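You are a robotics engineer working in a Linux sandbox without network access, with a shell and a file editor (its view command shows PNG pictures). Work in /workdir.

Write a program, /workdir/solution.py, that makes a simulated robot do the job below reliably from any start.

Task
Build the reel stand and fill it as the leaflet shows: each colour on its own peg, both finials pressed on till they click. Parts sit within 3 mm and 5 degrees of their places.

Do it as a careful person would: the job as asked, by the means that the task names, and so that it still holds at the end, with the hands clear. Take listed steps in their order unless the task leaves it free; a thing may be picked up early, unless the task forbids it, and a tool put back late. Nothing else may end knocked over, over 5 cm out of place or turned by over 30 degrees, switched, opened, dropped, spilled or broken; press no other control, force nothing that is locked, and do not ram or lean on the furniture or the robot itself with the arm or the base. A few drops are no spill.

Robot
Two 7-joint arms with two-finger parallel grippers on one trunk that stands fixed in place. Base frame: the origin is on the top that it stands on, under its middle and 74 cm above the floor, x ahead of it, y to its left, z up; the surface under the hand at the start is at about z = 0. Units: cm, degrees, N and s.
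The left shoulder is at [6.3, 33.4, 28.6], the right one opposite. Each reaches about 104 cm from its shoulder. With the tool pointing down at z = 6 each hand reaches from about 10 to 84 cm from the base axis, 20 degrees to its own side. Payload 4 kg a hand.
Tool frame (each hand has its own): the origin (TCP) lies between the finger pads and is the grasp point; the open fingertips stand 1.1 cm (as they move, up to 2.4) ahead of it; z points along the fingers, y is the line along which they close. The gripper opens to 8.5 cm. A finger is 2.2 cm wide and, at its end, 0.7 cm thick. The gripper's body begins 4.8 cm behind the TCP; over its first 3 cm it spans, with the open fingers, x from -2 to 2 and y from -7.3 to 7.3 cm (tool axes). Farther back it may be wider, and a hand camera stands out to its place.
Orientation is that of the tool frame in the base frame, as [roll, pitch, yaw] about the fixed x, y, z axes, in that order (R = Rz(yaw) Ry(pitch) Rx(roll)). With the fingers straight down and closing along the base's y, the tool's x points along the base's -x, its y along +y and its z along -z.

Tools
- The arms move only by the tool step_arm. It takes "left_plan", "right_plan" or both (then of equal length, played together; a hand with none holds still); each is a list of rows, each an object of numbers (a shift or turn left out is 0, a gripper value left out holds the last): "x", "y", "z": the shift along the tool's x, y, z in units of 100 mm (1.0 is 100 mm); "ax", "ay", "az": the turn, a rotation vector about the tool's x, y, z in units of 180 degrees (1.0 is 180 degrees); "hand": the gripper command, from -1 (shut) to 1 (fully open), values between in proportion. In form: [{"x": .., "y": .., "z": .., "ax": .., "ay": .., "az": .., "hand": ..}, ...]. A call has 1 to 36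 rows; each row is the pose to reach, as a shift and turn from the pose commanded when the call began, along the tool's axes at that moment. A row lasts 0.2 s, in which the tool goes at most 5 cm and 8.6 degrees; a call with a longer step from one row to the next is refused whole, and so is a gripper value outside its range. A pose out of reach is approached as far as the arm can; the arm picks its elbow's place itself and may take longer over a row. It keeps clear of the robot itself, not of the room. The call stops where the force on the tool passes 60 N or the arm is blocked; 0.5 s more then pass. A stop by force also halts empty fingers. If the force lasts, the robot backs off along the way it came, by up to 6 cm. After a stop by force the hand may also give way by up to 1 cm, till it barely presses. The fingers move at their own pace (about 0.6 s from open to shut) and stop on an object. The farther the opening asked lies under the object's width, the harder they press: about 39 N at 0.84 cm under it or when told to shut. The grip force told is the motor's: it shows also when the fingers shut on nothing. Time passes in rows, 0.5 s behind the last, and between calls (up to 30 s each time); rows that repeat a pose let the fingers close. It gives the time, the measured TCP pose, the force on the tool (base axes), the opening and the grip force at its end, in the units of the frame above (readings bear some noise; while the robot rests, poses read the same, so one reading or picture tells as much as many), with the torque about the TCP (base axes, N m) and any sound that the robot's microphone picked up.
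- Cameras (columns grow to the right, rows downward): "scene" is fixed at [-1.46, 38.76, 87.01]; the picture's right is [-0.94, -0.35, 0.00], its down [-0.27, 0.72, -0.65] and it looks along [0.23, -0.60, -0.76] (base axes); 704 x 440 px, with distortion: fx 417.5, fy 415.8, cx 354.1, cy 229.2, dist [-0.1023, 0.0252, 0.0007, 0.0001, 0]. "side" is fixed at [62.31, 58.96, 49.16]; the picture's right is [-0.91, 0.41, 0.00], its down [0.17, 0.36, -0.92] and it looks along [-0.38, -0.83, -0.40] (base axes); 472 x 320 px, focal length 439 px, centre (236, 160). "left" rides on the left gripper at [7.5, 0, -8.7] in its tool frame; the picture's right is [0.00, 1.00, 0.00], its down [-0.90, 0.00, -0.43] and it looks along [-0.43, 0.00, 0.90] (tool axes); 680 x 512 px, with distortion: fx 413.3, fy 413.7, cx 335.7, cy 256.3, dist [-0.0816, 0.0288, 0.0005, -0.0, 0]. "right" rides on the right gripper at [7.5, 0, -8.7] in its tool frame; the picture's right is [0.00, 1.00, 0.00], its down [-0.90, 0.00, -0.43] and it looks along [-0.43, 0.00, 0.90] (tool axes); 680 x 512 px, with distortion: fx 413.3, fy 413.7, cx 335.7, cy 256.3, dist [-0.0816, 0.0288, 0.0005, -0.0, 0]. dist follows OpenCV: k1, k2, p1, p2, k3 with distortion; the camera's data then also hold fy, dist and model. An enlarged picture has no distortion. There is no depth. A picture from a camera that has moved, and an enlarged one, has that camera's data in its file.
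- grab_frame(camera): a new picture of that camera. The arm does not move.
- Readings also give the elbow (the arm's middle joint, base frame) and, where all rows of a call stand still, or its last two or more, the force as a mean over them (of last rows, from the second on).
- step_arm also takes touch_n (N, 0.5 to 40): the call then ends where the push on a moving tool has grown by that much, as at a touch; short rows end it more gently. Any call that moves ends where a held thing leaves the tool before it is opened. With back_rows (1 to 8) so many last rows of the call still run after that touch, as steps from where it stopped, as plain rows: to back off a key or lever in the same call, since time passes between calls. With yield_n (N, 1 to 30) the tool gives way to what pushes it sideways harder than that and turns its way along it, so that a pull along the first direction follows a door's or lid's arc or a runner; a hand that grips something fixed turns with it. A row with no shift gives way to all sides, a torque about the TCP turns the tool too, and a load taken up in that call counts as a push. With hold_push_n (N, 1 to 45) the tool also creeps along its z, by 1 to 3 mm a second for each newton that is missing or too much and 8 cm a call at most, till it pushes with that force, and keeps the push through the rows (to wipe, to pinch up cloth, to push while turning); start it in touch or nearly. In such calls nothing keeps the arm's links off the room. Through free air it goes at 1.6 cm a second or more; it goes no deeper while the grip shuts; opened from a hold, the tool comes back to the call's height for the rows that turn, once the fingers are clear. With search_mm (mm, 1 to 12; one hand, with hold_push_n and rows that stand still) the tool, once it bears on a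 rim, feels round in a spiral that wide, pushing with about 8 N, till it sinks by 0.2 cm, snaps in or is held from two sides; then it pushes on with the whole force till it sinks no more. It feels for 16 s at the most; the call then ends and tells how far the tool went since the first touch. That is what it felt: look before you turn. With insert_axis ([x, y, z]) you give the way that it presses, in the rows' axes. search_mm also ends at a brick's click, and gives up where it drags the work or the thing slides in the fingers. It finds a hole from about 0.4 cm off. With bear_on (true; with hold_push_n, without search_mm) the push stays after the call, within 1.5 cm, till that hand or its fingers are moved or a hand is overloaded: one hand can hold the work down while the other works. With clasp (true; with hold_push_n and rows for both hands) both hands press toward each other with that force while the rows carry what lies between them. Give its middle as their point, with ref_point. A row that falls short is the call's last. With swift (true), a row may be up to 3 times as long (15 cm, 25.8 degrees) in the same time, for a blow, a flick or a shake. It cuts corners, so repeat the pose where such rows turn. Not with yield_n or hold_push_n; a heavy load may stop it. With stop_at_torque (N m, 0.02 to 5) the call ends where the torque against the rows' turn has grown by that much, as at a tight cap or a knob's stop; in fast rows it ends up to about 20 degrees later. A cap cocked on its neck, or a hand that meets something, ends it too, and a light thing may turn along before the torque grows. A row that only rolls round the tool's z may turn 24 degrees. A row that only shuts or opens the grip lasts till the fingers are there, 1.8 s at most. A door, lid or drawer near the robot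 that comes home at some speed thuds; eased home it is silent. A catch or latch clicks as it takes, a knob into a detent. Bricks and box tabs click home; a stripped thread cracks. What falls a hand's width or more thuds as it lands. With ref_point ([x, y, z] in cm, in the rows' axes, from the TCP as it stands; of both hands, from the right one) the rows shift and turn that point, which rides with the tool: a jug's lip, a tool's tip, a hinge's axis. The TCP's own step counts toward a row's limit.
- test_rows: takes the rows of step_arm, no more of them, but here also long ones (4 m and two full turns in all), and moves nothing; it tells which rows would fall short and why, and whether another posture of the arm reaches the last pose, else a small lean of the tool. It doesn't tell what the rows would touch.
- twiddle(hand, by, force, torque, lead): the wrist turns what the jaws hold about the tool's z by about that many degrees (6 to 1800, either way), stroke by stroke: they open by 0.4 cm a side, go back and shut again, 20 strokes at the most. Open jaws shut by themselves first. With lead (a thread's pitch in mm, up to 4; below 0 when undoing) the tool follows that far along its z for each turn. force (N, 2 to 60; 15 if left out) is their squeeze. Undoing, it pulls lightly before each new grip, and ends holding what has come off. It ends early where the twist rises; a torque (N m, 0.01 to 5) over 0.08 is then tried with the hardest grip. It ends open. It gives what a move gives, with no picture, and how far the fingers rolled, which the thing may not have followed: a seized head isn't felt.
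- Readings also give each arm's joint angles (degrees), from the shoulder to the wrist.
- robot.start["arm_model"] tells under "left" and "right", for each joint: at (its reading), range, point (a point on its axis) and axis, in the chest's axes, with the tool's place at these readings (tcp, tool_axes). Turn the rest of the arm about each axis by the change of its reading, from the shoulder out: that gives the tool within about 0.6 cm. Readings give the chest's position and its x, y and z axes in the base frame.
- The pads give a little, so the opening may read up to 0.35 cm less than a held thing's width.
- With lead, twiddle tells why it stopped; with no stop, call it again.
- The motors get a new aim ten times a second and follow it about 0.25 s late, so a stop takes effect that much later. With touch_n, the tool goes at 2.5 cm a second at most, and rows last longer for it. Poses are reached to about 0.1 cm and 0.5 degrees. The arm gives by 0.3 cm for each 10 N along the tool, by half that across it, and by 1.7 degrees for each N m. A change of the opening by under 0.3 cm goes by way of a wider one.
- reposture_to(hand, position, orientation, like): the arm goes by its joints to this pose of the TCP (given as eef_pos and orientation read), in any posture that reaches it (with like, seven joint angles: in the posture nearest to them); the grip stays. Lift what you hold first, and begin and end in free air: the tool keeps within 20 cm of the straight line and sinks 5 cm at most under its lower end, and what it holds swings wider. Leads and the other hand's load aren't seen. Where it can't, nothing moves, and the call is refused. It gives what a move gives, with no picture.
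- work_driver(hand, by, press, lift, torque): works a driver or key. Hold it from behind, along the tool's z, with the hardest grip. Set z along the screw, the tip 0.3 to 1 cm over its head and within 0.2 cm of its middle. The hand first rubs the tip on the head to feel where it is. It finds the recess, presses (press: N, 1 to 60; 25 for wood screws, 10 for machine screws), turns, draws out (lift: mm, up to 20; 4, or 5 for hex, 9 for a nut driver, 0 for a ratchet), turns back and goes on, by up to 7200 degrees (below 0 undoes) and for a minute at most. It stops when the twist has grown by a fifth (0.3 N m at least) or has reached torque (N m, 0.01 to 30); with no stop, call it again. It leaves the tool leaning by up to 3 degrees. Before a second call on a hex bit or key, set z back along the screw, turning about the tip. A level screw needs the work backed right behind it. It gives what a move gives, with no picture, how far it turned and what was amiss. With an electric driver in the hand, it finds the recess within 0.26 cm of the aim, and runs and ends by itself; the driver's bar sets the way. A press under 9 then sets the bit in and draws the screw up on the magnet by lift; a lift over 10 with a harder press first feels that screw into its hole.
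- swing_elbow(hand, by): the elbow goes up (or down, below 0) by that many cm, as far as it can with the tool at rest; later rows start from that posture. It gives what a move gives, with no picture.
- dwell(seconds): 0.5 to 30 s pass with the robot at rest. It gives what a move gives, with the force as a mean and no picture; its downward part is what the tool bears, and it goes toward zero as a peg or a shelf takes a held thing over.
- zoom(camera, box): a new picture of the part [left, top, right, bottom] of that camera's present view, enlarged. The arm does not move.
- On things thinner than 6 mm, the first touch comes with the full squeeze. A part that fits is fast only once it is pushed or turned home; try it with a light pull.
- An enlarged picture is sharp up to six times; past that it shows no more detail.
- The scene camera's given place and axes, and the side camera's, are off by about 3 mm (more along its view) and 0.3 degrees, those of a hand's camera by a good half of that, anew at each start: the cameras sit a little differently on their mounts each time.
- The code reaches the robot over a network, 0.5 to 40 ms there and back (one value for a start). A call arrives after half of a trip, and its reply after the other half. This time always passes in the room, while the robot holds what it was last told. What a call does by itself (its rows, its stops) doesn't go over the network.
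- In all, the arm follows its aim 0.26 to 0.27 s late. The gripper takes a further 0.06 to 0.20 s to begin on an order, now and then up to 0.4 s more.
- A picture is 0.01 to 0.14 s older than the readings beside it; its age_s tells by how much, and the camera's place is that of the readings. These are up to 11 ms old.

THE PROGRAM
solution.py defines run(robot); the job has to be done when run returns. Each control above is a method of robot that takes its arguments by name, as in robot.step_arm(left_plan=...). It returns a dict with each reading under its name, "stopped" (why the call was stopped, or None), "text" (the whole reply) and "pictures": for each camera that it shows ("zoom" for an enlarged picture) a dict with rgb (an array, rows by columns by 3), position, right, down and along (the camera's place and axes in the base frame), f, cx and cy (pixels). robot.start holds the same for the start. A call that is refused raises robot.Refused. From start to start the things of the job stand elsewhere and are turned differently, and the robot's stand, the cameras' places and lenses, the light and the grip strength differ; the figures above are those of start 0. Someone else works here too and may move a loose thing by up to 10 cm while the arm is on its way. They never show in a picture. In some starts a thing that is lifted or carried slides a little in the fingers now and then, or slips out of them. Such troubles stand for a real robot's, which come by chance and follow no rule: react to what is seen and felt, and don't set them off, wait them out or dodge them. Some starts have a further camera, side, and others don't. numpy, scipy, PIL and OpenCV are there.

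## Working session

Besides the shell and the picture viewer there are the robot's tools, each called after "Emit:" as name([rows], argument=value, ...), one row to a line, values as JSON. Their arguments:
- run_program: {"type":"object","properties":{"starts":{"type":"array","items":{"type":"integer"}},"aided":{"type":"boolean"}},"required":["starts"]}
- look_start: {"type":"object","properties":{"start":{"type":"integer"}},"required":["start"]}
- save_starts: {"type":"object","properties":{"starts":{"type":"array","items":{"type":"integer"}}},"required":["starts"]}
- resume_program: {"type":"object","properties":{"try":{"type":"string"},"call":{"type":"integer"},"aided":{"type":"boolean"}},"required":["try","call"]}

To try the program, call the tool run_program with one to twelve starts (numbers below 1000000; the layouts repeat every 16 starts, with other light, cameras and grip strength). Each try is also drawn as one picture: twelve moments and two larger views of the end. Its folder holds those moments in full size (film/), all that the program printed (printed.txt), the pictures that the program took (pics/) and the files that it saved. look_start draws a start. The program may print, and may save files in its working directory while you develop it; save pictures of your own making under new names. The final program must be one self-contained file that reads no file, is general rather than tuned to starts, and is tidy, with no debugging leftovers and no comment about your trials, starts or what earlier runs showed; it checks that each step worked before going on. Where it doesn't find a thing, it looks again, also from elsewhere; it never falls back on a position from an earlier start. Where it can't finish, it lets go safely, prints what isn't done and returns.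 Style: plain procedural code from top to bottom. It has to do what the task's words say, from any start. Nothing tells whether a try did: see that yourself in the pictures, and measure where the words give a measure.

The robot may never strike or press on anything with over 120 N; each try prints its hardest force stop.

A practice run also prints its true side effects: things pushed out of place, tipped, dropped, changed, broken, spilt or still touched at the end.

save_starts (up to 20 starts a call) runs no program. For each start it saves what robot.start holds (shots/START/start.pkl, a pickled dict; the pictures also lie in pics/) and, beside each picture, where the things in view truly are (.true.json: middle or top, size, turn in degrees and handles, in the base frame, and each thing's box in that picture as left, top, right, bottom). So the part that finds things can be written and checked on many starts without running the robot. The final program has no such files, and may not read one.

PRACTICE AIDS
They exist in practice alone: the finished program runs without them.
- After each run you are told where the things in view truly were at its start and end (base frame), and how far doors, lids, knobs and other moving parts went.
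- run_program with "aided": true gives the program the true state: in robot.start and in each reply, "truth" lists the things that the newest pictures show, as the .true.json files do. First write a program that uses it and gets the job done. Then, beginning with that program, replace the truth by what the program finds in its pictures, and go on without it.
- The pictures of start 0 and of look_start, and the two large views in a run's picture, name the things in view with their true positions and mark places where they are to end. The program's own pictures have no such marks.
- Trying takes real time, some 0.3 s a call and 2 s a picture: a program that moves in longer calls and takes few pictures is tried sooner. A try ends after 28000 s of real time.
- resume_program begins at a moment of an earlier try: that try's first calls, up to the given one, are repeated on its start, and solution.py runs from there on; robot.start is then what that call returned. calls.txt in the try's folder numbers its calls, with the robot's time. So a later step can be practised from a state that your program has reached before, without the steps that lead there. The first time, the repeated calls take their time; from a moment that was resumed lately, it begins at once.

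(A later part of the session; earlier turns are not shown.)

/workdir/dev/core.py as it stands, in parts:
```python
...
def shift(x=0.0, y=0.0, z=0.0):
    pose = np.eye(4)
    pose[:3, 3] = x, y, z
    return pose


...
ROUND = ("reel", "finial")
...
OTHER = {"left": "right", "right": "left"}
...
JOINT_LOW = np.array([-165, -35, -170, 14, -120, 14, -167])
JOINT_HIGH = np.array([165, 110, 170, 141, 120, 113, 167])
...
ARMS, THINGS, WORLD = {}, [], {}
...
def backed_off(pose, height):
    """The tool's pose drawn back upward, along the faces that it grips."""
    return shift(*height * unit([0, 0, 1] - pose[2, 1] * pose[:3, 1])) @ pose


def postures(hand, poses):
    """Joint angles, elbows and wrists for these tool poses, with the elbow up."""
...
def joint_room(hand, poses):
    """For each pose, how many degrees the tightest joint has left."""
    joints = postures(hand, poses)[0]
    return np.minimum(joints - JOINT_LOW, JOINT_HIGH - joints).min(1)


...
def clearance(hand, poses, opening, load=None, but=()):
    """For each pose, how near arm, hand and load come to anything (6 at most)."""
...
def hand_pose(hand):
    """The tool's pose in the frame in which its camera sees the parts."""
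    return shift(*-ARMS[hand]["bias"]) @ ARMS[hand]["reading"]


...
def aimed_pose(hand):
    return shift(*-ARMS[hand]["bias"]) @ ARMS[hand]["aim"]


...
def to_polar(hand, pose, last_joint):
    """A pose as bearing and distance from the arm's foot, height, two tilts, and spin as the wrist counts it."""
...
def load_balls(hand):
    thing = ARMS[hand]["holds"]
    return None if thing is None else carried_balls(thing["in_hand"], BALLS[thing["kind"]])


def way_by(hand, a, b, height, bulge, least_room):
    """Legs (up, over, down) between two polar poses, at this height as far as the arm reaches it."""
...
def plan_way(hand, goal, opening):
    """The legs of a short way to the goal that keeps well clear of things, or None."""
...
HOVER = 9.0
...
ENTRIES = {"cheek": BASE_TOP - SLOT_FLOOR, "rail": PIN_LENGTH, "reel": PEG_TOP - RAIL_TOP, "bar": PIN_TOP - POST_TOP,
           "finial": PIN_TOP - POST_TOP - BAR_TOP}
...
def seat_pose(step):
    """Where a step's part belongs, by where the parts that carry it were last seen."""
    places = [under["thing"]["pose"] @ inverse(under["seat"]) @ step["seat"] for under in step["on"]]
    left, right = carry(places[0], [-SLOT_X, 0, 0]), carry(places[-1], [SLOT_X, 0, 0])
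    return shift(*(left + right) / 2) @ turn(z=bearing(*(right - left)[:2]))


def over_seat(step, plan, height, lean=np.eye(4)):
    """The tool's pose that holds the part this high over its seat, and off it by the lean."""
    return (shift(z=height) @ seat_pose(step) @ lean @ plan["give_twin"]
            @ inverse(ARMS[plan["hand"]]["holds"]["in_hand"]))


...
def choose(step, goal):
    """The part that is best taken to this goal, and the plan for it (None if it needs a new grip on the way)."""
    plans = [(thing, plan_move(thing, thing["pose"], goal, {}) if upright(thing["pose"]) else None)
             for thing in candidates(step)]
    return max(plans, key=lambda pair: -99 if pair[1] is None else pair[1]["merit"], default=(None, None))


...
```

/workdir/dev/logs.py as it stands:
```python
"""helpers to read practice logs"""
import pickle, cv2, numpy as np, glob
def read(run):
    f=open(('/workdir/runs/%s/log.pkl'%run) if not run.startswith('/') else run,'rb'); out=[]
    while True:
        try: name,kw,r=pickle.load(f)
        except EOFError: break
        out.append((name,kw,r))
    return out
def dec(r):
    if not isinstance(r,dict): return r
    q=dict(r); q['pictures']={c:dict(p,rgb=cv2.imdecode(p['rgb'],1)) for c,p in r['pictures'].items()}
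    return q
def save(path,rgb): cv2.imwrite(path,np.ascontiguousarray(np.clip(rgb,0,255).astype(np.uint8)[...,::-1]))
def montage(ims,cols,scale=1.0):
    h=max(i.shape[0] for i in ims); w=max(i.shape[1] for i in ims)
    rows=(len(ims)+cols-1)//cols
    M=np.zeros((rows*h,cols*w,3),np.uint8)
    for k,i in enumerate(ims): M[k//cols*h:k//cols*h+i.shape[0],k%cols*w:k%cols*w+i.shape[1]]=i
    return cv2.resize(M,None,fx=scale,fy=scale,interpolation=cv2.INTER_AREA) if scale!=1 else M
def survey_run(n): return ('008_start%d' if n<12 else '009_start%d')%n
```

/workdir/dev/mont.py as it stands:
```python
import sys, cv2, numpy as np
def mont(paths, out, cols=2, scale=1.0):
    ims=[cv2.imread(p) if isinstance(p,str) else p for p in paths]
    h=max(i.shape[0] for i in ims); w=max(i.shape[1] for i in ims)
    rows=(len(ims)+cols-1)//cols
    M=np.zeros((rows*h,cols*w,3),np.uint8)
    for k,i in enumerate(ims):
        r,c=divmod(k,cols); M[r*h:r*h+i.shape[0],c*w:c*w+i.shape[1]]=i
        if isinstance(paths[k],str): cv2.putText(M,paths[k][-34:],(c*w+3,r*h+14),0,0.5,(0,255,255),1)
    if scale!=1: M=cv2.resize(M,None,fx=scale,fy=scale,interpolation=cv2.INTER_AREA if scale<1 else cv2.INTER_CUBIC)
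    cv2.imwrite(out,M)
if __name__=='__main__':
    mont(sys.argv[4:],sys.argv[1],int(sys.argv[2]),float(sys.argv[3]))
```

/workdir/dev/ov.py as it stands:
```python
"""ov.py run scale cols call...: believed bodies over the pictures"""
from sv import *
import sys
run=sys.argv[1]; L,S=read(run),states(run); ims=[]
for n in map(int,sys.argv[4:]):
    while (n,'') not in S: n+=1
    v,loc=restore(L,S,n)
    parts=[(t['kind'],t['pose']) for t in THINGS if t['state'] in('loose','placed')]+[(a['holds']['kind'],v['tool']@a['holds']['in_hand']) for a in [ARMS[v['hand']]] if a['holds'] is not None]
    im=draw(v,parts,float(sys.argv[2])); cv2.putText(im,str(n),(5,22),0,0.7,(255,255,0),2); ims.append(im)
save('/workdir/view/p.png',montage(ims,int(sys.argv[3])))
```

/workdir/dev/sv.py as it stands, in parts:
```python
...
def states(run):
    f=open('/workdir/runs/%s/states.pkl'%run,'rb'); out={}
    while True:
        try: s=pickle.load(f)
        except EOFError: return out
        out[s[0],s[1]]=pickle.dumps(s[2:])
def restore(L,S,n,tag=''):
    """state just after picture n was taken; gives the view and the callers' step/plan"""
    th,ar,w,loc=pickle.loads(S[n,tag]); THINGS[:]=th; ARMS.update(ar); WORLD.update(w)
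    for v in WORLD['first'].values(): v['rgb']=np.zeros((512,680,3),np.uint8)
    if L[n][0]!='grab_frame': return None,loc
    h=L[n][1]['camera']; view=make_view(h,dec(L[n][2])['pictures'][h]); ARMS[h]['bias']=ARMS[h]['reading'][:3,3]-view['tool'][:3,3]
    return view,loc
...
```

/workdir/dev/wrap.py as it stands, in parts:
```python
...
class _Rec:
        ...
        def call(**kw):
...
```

```bash
cd /workdir/dev && cat > t43.py <<'E'
"""why no way: run call(step snapshot or picture)"""
from sv import *
import sys
def why(hand,goal,opening):
    start, load = aimed_pose(hand), load_balls(hand)
    a = to_polar(hand, start, ARMS[hand]["joints"][6]); b = to_polar(hand, goal, postures(hand, goal[None])[0][0, 6])
    print(' a',a.round(0),'b',b.round(0),'ends',clearance(hand, np.array([start, goal]), opening, load),joint_room(hand,np.array([start,goal])),'other',hand_pose(OTHER[hand])[:3,3].round(0),'w/o other',clearance(hand, np.array([start, goal]), opening, load,[OTHER[hand]]))
    for rise,bulge in ((8,0),(20,0),(32,0),(20,-8),(20,8)):
        poses=np.concatenate(way_by(hand,a,b,min(a[2],b[2])+rise,bulge,-2)); J=postures(hand,poses)[0]; r=np.minimum(J-JOINT_LOW,JOINT_HIGH-J); g=clearance(hand,poses,opening,load); g2=clearance(hand,poses,opening,load,[OTHER[hand]])
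        print('   ',rise,bulge,'room %.0f j%d'%(r.min(),r.min(0).argmin()+1),'gap %.1f/%.1f at'%(g.min(),g2.min()),poses[g.argmin(),:3,3].round(0))
    print('   way',plan_way(hand,goal,opening) is not None)
for a in sys.argv[1:]:
    run,n=a.split(':'); run='015_start'+run; n=int(n); L,S=read(run),states(run)
    if (n,'step') in S:
        v,loc=restore(L,S,n,'step'); plan=loc['plan']; hand=plan['hand']; th=choose(loc['step'],seat_pose(loc['step']))[0]
        goal=backed_off(th['pose']@plan['take_twin']@plan['grasp'],HOVER); op=plan['width']+2.4
    else:
        while (n,'') not in S or not any(a['holds'] for a in (restore(L,S,n) and ARMS.values())): n+=1
        v,loc=restore(L,S,n); plan=loc['plan']; hand=plan['hand']; ARMS[hand]['aim']=shift(z=5)@ARMS[hand]['aim']; k=loc['step']['kind']
        goal=over_seat(loc['step'],plan,ENTRIES[k]+3 if k in ROUND else HOVER); op=ARMS[hand]['opening']
    print(a,n,hand,plan['key']); why(hand,goal,op)
E
python3 t43.py 5:630 8:355 8:620 9:377 11:867 12:170 12:280 12:629 12:869 2>&1 | cut -c1-200
```

```text
5:630 638 left ('left', 1)
 a [-64.  76.  10.   1. -12.   4.] b [-49.  41.  21.  -6. -10. -31.] ends [3.22 2.59] [20.1 29.4] other [ 34. -43.  43.] w/o other [5.   2.59]
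    8 0 room 9 j4 gap -2.5/-1.3 at [ 39. -35.  18.]
    20 0 room -2 j4 gap -3.5/2.6 at [ 39. -35.  21.]
    32 0 room -2 j4 gap -3.5/2.6 at [ 39. -35.  21.]
    20 -8 room 1 j4 gap -3.5/2.6 at [ 39. -35.  21.]
    20 8 room -2 j4 gap -3.5/2.6 at [ 39. -35.  21.]
   way False
8:355 355 left ('left', 3)
 a [-51.  36.  20.  -0.  -0.  63.] b [-79.  71.  14. -20. -13. -56.] ends [5.84 1.65] [29.89 37.93] other [ 34. -43.  43.] w/o other [5.84 1.65]
    8 0 room 30 j4 gap 1.6/1.6 at [ 19. -37.  17.]
    20 0 room 0 j4 gap 0.4/1.6 at [ 19. -37.  32.]
    32 0 room -1 j4 gap 0.4/1.6 at [ 19. -37.  32.]
    20 -8 room 0 j4 gap 0.4/1.6 at [ 19. -37.  32.]
    20 8 room 0 j4 gap -0.7/1.6 at [ 29. -30.  34.]
   way True
8:620 632 left ('left', 1)
 a [-72.  74.  10.  -1. -12.  -3.] b [-64.  28.  18. -10.  -6. -58.] ends [1.18 2.27] [30.4  10.17] other [ 34. -43.  43.] w/o other [4.88 2.27]
    8 0 room 10 j4 gap -1.2/-1.2 at [20.  3. 18.]
    20 0 room 0 j4 gap -3.8/2.3 at [ 29. -37.  27.]
    32 0 room -2 j4 gap -3.8/2.3 at [ 29. -37.  27.]
    20 -8 room 0 j4 gap -3.8/2.3 at [ 29. -37.  27.]
    20 8 room 0 j4 gap -3.8/2.3 at [ 29. -37.  27.]
   way False
9:377 377 left ('left', 6)
 a [-46.  38.  20.  -8.   9.  44.] b [-82.  75.  14. -33. -13. -68.] ends [6.  0.2] [42.25 18.18] other [ 34. -43.  43.] w/o other [6.   2.25]
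    8 0 room 7 j4 gap -1.7/1.2 at [ 17. -41.  22.]
    20 0 room -1 j4 gap -3.5/1.2 at [ 17. -41.  25.]
    32 0 room -1 j6 gap -3.5/1.2 at [ 17. -41.  25.]
    20 -8 room -1 j4 gap -3.5/1.2 at [ 17. -41.  25.]
    20 8 room -2 j4 gap -4.1/1.2 at [ 20. -39.  25.]
   way True
11:867 867 right ('right', 18)
 a [-30.  30.  43.  -0.  -0.  90.] b [-116.   12.   14.   27.   24.  -49.] ends [3.5  2.74] [17.    5.48] other [25.  6. 21.] w/o other [3.5  2.74]
    8 0 room 5 j4 gap -9.6/-9.6 at [ 12. -53.  29.]
    20 0 room 5 j4 gap -9.6/-9.6 at [ 12. -53.  34.]
    32 0 room -2 j6 gap -9.6/-9.6 at [ 12. -53.  46.]
    20 -8 room 5 j4 gap -2.2/-2.2 at [ 13. -47.  34.]
    20 8 room 5 j4 gap -17.3/-17.3 at [ 14. -61.  34.]
   way True
12:170 180 right ('right', 1)
 a [ 76.  64.   8.  12.   3. 107.] b [ 75.  48.  15.   4. -11.  20.] ends [0.9 6. ] [36.39 23.53] other [11. 63. 43.] w/o other [0.9 6. ]
    8 0 room 24 j6 gap -1.2/-1.2 at [21. 26. 16.]
    20 0 room 7 j6 gap -0.6/-0.6 at [22. 29. 24.]
    32 0 room -2 j6 gap -0.6/-0.6 at [22. 29. 23.]
    20 -8 room 7 j6 gap -0.6/-0.6 at [22. 29. 24.]
    20 8 room 7 j4 gap -0.7/-0.7 at [22. 30. 28.]
   way False
12:280 291 left ('left', 2)
 a [ 12.  22.   8.   3.  12. -12.] b [-55.  31.  18.   6.  10. -31.] ends [1.55 5.8 ] [ 5.32 28.71] other [ 36. -38.  43.] w/o other [1.55 5.8 ]
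    8 0 room 5 j4 gap -1.3/-1.3 at [30. 21. 16.]
    20 0 room 5 j4 gap -0.9/-0.9 at [27. 37. 24.]
    32 0 room 5 j4 gap -0.9/-0.9 at [27. 37. 25.]
    20 -8 room 5 j4 gap -3.2/-3.2 at [24. 30. 28.]
    20 8 room 5 j4 gap -0.9/-0.9 at [27. 37. 24.]
   way False
12:629 629 left ('left', 6)
 a [80. 30. 43. -0.  0. -0.] b [-96.  55.  14. -23. -28. -39.] ends [ 6.   -2.87] [17.   18.21] other [28. 18. 23.] w/o other [6.   1.08]
    8 0 room 17 j6 gap -10.8/0.1 at [ 25. -15.  22.]
    20 0 room 17 j6 gap -10.4/0.1 at [ 12. -20.  34.]
    32 0 room 12 j6 gap -10.3/0.1 at [  1. -22.  40.]
    20 -8 room 17 j6 gap -10.6/0.1 at [ 11. -18.  34.]
    20 8 room 17 j6 gap -10.4/-0.2 at [ 12. -22.  34.]
   way False
12:869 869 left ('left', 1)
 a [-51.  37.  23.   0.   0.  -5.] b [-70.  65.  14.  -4. -11. -20.] ends [5.35 4.75] [34.88 39.16] other [ 36. -38.  43.] w/o other [5.35 5.45]
    8 0 room 35 j4 gap 1.4/1.8 at [ 28. -28.  22.]
    20 0 room 28 j6 gap 0.3/5.3 at [ 28. -28.  34.]
    32 0 room 2 j6 gap 0.3/5.3 at [ 28. -28.  35.]
    20 -8 room 28 j6 gap 0.3/5.3 at [ 28. -28.  34.]
    20 8 room 24 j6 gap -1.9/5.3 at [ 32. -25.  34.]
   way True
```

```bash
cd /workdir/dev && for s in 8 12; do grep grab_frame ../runs/015_start$s/trace.txt | tail -3 | cut -d' ' -f1 | xargs python3 ov.py 015_start$s 0.7 3; cp ../view/p.png ../view/q$s.png; grep "found" ../runs/015_start$s/trace.txt | tail -2; done; python3 tr.py 015_start9 935 1031 -c | grep -v "stand\|carrier\|load" | cut -c1-140;  grep grab_frame ../runs/015_start9/trace.txt | awk '$1>937 && $1<=985{print $1}' | xargs python3 ov.py 015_start9 0.7 3; python3 mont.py ../view/p.png 1 1 ../view/q8.png ../view/q12.png ../view/p.png
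```

```text
   # found reel [ 41.53 -23.71   0.  ] [0. 0. 1.] 0.42
   # found reel [53.21 20.55  1.63] [-0.97  0.02  0.23] 0.53
   # found leaflet [43.46 20.96  0.  ] [0. 0. 1.] 0.70
   # found reel [17.99  1.04  6.27] [-1.   -0.   -0.01] 0.56
937 # DROP finial [18.18 -20.82 5.05]
985 # found finial [1.31 -4.4 0.] [0. 0. 1.] 0.54
985 # STEP left finial left ('left' 1) [50.63 -29.96] None
1016 t1476 glide l p[18.63 9.5 19.78] F[-0.2 0.9 0.5] w2.15 g33 ['heard: snap' "TOUCH"]
1018 # left 0.08 0.08 True
1022 # seated left finial [-0.06 -0.02 0.21] [0. 0. 0.] 0.21 [0.08 0. 0.] 0.80 71
```

View /workdir/view/p.png

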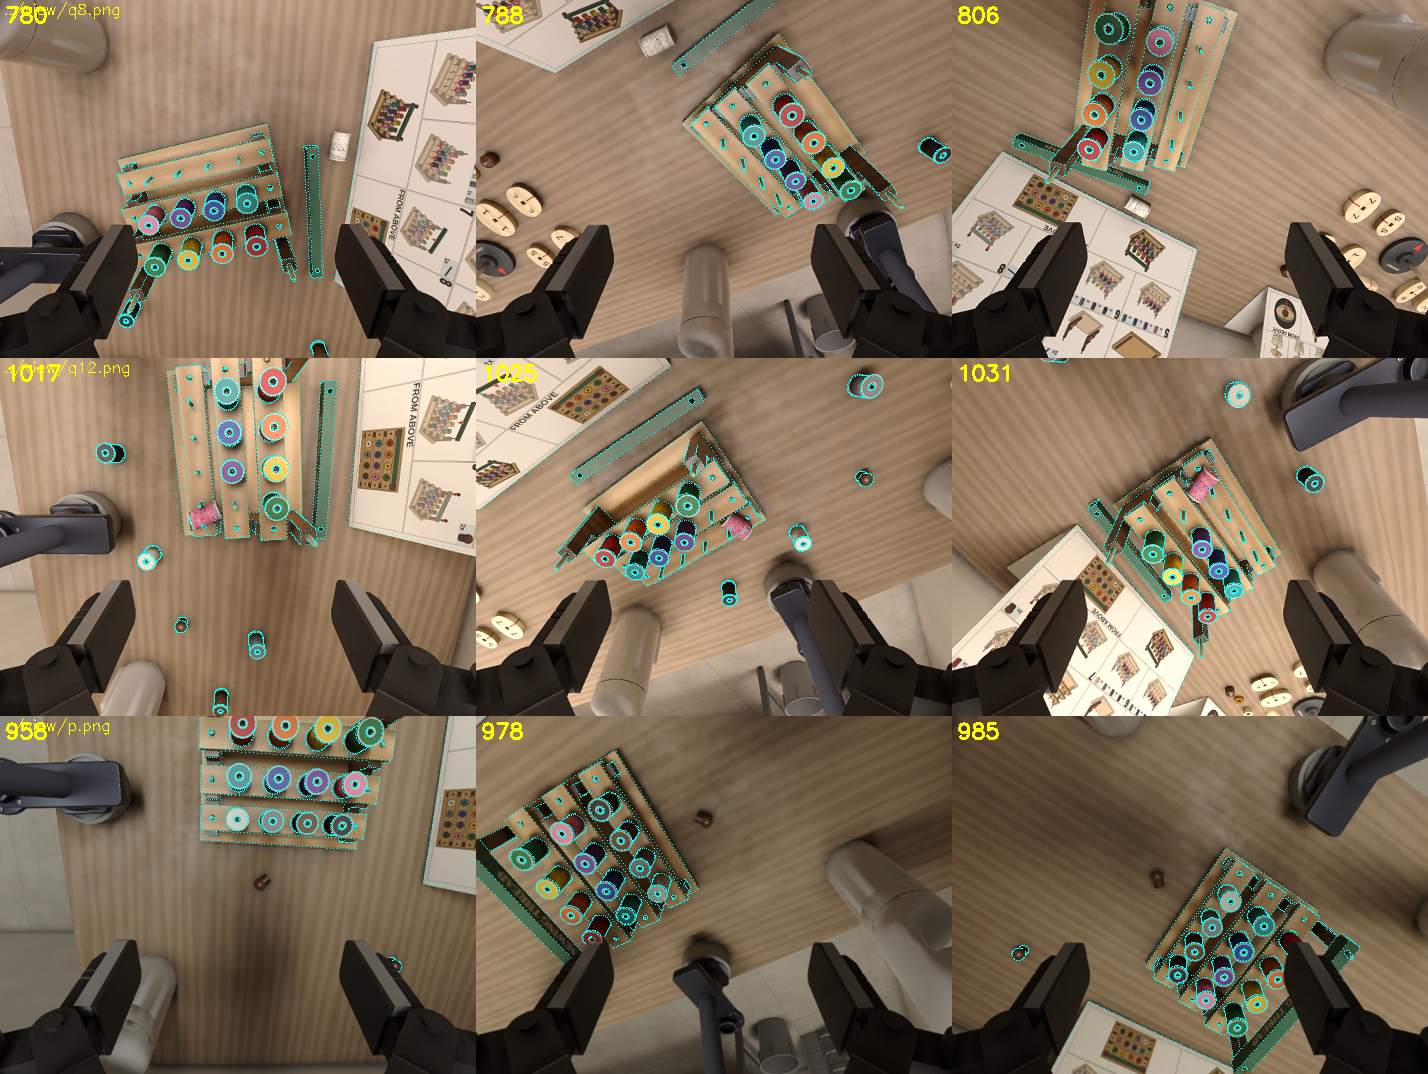

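```bash
cd /workdir && ls && wc -l src/* && cat src/10_geometry.py src/15_parts.py
```

```text
dev
pics
runs
shots
solution.py
src
start0
view
   70 src/10_geometry.py
  141 src/15_parts.py
  325 src/20_arms.py
  226 src/30_pictures.py
  348 src/40_finding.py
  138 src/50_survey.py
  136 src/60_planning.py
  168 src/70_handling.py
  169 src/80_begin.py
 1721 total
"""Builds the reel stand and fills it as its leaflet shows.

Lengths are in cm and angles in degrees; a pose is a 4 x 4 matrix. The parts are found in the hand
cameras' pictures by fitting their edges, every grasp and way is checked against a model of the arms
and of the room, and every step is checked by sight before the next one begins.
"""
import cv2
import numpy as np
from scipy.optimize import linear_sum_assignment
from scipy.spatial.transform import Rotation

# ------------------------------------------------------------------------------------------ poses


def shift(x=0.0, y=0.0, z=0.0):
    pose = np.eye(4)
    pose[:3, 3] = x, y, z
    return pose


def turn(x=0.0, y=0.0, z=0.0):
    """The pose turned by this rotation vector."""
    pose = np.eye(4)
    pose[:3, :3] = cv2.Rodrigues(np.radians([x, y, z]))[0]
    return pose


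def swung(pose, yaw):
    """The pose turned about the upright through its origin."""
    return shift(*pose[:3, 3]) @ turn(z=yaw) @ shift(*-pose[:3, 3]) @ pose


def inverse(pose):
    return np.linalg.inv(pose)


def carry(pose, points):
    return np.asarray(points, float) @ pose[:3, :3].T + pose[:3, 3]


def unit(vectors):
    return vectors / (np.linalg.norm(vectors, axis=-1, keepdims=True) + 1e-12)


def wrap(angle):
    return (angle + 180) % 360 - 180


def bearing(x, y):
    return np.degrees(np.arctan2(y, x))


def turn_of(pose):
    return Rotation.from_matrix(pose[:3, :3]).as_rotvec(degrees=True)


def angle_between(a, b):
    return np.degrees(np.arccos(np.clip(np.sum(unit(np.asarray(a)) * unit(np.asarray(b)), -1), -1, 1)))


def gap_between(a, b):
    return np.linalg.norm(a[:3, 3] - b[:3, 3])


def blend(a, b, share):
    """The pose that lies this share of the straight way from a to b."""
    step = inverse(a) @ b
    return a @ shift(*share * step[:3, 3]) @ turn(*share * turn_of(step))


# ------------------------------------------------------------------------------------------ parts
# A solid is (middle, half sizes, 1 for an upright cylinder or 0 for a box). An edge sample is (point,
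# direction, radius, shade): with a radius it stands for the outline of a round thing about that point,
# and its shade tells which side is the lighter one, if that is known; with half a shade both may be alike.
# The stand's x runs to the right and its y to the back, as seen from its front.

# The reels in the leaflet's order, by rows from the top left, each with its label's tint: the logarithms
# of red over green, of blue over green, and of its brightness over that of the reel's white rim.
TINTS = {"red": (0.96, -0.04, -0.66), "orange": (0.62, -0.68, -0.46), "yellow": (0.18, -1.02, -0.3),
         "green": (-0.49, -0.43, -0.68), "teal": (-0.73, -0.03, -0.53), "blue": (-0.16, 0.54, -0.64),
         "purple": (0.39, 0.55, -0.54), "pink": (0.45, 0.12, -0.15), "white": (0.05, -0.06, 0.0),
         "grey": (0.05, -0.06, -0.3), "brown": (0.36, -0.29, -0.78), "black": (0.05, -0.06, -1.0)}
SLOT_X, SLOT_FLOOR, BASE_TOP = 10.5, 1.0, 1.8
STEPS = ((4.0, 7.6), (-1.0, 5.1), (-6.0, 2.6))
POST_Y, POST_TOP, PIN_TOP, PIN_LENGTH = 7.5, 13.55, 16.8, 1.6
PEGS_X = (-6.9, -2.3, 2.3, 6.9)
RAIL_TOP, PEG_TOP, BAR_TOP, REEL_TOP, REEL_RADIUS = 1.2, 4.4, 2.2, 4.4, 1.45


def box(x0, x1, y0, y1, z0, z1):
    return [(x0 + x1) / 2, (y0 + y1) / 2, (z0 + z1) / 2, (x1 - x0) / 2, (y1 - y0) / 2, (z1 - z0) / 2, 0]


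def cylinder(x, y, radius, z0, z1):
    return [x, y, (z0 + z1) / 2, radius, radius, (z1 - z0) / 2, 1]


def line(a, b, spacing=0.4, radius=0.0, shade=0):
    a, b = np.array(a, float), np.array(b, float)
    count = max(2, int(round(np.linalg.norm(b - a) / spacing)))
    return np.array([[*a + (i + 0.5) / count * (b - a), *unit(b - a), radius, shade] for i in range(count)])


def oblong(x0, x1, y0, y1, z, shade=0):
    corners = [(x0, y0, z), (x1, y0, z), (x1, y1, z), (x0, y1, z)]
    return np.vstack([line(corners[i - 1], corners[i], 0.5 if size > 6 else 0.25, shade=shade)
                      for i, size in enumerate((y1 - y0, x1 - x0) * 2)])


def ring(x, y, z, radius, count, shade=0, bulge=0.0):
    return np.array([[x + radius * np.cos(a), y + radius * np.sin(a), z, -np.sin(a), np.cos(a), 0, bulge, shade]
                     for a in np.arange(count) * 2 * np.pi / count])


def rod(x, y, radius, z0, z1):
    return np.vstack([line((x, y, z0), (x, y, z1), 0.25, side * radius) for side in (-1, 1)])


def peg(x, y, radius, z0, z1):
    return np.vstack([rod(x, y, radius, z0, z1 - 0.2), ring(x, y, z0, radius, 8), ring(x, y, z1, radius - 0.1, 8)])


def ball(z, radius, count):
    slopes, angles = np.linspace(-0.95, 0.95, count), 2.39996 * np.arange(count)
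    return np.array([[0, 0, z, np.sqrt(1 - s * s) * np.cos(a), np.sqrt(1 - s * s) * np.sin(a), s, radius, 0]
                     for s, a in zip(slopes, angles)])


def both_faces(edges, top):
    """These edges of a part, and their like on its underside."""
    return np.vstack([edges, edges * [1, 1, -1, 1, 1, 1, 1, -1] + [0, 0, top, 0, 0, 0, 0, 0]])


def slat(half, top, bore):
    face = [oblong(-11.99, 11.99, -half, half, top)] + [ring(x, 0, top, bore, 12, -1) for x in (-SLOT_X, SLOT_X)]
    return np.vstack([both_faces(np.vstack(face), top)]
                     + [line((x, y, 0), (x, y, top)) for x in (-11.99, 11.99) for y in (-half, half)])


SOLIDS = {
    "base": np.array([box(-12.5, 12.5, -9.7, 9.7, 0, BASE_TOP)]),
    "leaflet": np.array([box(x + 0.6, 16, -20.9, 20.9, 0, 1.73 * x + 1) for x in np.arange(0, 15.5, 1.25)]),
    "cheek": np.array([box(-0.885, 0.885, y - 2.5, 8.5, 0, z) for y, z in STEPS]
                      + [box(-0.885, 0.885, 6.5, 8.5, 0, POST_TOP), cylinder(0, POST_Y, 0.3, POST_TOP, PIN_TOP - 0.15)]
                      + [cylinder(0, y, 0.3, z, z + PIN_LENGTH - 0.15) for y, z in STEPS]),
    "rail": np.array([box(-12, 12, -1.8, 1.8, 0, RAIL_TOP)]
                     + [cylinder(x, 0, 0.275, RAIL_TOP, PEG_TOP - 0.15) for x in PEGS_X]),
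    "bar": np.array([box(-12, 12, -0.9, 0.9, 0, BAR_TOP)]),
    "reel": np.array([cylinder(0, 0, 1.37, 0, REEL_TOP)] + [cylinder(0, 0, 1.43, z, z + 0.22) for z in (0, REEL_TOP - 0.22)]),
    "finial": np.array([cylinder(0, 0, 0.89, 0, 2.38), cylinder(0, 0, 1.06, 1.55, 2.05), cylinder(0, 0, 0.5, 2.3, 2.64)]),
}
PROFILE = ([(8.5, 0), (-8.5, 0)] + [(y + end, z) for y, z in STEPS[::-1] for end in (-2.5, 2.5)]
           + [(6.5, POST_TOP), (8.5, POST_TOP)])
EDGES = {
    "base": np.vstack([oblong(-12.47, 12.47, -9.67, 9.67, BASE_TOP, 1)]
                      + [oblong(x - 0.98, x + 0.98, -8.57, 8.57, BASE_TOP, -1) for x in (-SLOT_X, SLOT_X)]),
    "leaflet": np.vstack([line((0, -21, 0.2), (0, 21, 0.2), 0.6, shade=-1)]
                         + [line((0, y, 0.2), (9, y, 15.8), 0.8) for y in (-21, 21)]),
    "cheek": np.vstack([line((x, *PROFILE[i - 1]), (x, *PROFILE[i])) for i in range(10) for x in (-0.875, 0.875)]
                       + [line((-0.8, *PROFILE[i]), (0.8, *PROFILE[i]), 0.25) for i in (0, 1, 2, 4, 6, 8, 9)]
                       + [peg(0, y, 0.3, z, z + PIN_LENGTH) for y, z in STEPS] + [peg(0, POST_Y, 0.3, POST_TOP, PIN_TOP)]),
    "rail": np.vstack([slat(1.79, RAIL_TOP, 0.375)] + [peg(x, 0, 0.275, RAIL_TOP, PEG_TOP) for x in PEGS_X]),
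    "bar": slat(0.897, BAR_TOP, 0.39),
    "reel": np.vstack([ring(0, 0, z, 1.29, 40, 1, 0.17) for z in (0.1, REEL_TOP - 0.1)] + [rod(0, 0, 1.375, 0.5, 3.9)]
                      + [both_faces(ring(0, 0, z, radius, count, shade), REEL_TOP) for z, radius, count, shade in
                         ((REEL_TOP, 1.34, 20, -0.5), (REEL_TOP, 0.515, 12, 0.5), (REEL_TOP, 0.37, 16, -1), (0.33, 1.38, 28, -1))]),
    "finial": np.vstack([ball(1.8, 1.1, 60), ring(0, 0, 0, 0.89, 32), rod(0, 0, 0.9, 0.1, 1.1)]),
}
# The edges of the fully open fingers, in the tool's frame.
FINGER_EDGES = np.vstack([line((x0, side * y0, z0), (x1, side * y1, z1), 0.1) for side in (-1, 1)
                          for x0, x1, y0, y1, z0, z1 in
                          ((1.06, 1.06, 4.42, 4.88, 0.838, 0.838), (1.06, 1.06, 4.5, 4.88, -2.577, -2.577),
                           (1.06, 1.06, 4.95, 4.95, -2.4, 0.7), (-1.06, -1.06, 4.241, 4.241, -2.3, 0.6),
                           (-0.7, 0.7, 4.286, 4.286, 1.19, 1.19))])

COUNTS = {"base": 1, "leaflet": 1, "cheek": 2, "rail": 3, "bar": 1, "reel": 12, "finial": 2}
ROUND = ("reel", "finial")
# The moves that leave a part looking the same.
SPINS = [turn(z=spin) for spin in range(0, 360, 15)]
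TWINS = {"cheek": np.array(SPINS[:1]), "rail": np.array(SPINS[::12]), "bar": np.array(SPINS[::12]), "finial": np.array(SPINS),
         "reel": np.array(SPINS + [shift(z=REEL_TOP) @ turn(x=180) @ spin for spin in SPINS])}


def fill(solids):
    """Balls (middle, radius) that fill these solids."""
    balls = []
    for solid in solids:
        radius = solid[3:6].min()
        spans = [np.linspace(radius - half, half - radius, int(np.ceil((half - radius) / max(0.7, radius / 2))) + 1)
                 for half in solid[3:6]]
        offsets = np.stack(np.meshgrid(*spans), -1).reshape(-1, 3)
        balls += [[*solid[:3] + offset, radius] for offset in offsets
                  if not solid[6] or np.hypot(*offset[:2]) + radius < solid[3] + 0.01]
    return np.array(balls)


BALLS = {kind: fill(solids) for kind, solids in SOLIDS.items()}
BALLS["finial"] = np.array([[0, 0, 0.89, 0.89], [0, 0, 1.8, 1.09]])


def resting(kind, attitude, level=0.0):
    """The pose of a part that is turned like this, with its middle over the origin and its lowest point at this level."""
    middles, corners = carry(attitude, BALLS[kind][:, :3]), carry(attitude, EDGES[kind][:, :3])
    x, y, _ = (middles.min(0) + middles.max(0)) / 2
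    return shift(-x, -y, level - min(corners[:, 2].min(), (middles[:, 2] - BALLS[kind][:, 3]).min())) @ attitude


def misfit(kind, pose, goal):
    """How far any point of a part at this pose is from where it would be at the goal."""
    points = BALLS[kind][:, :3]
    return min(np.linalg.norm(carry(pose @ twin, points) - carry(goal, points), axis=1).max() for twin in TWINS[kind])
```

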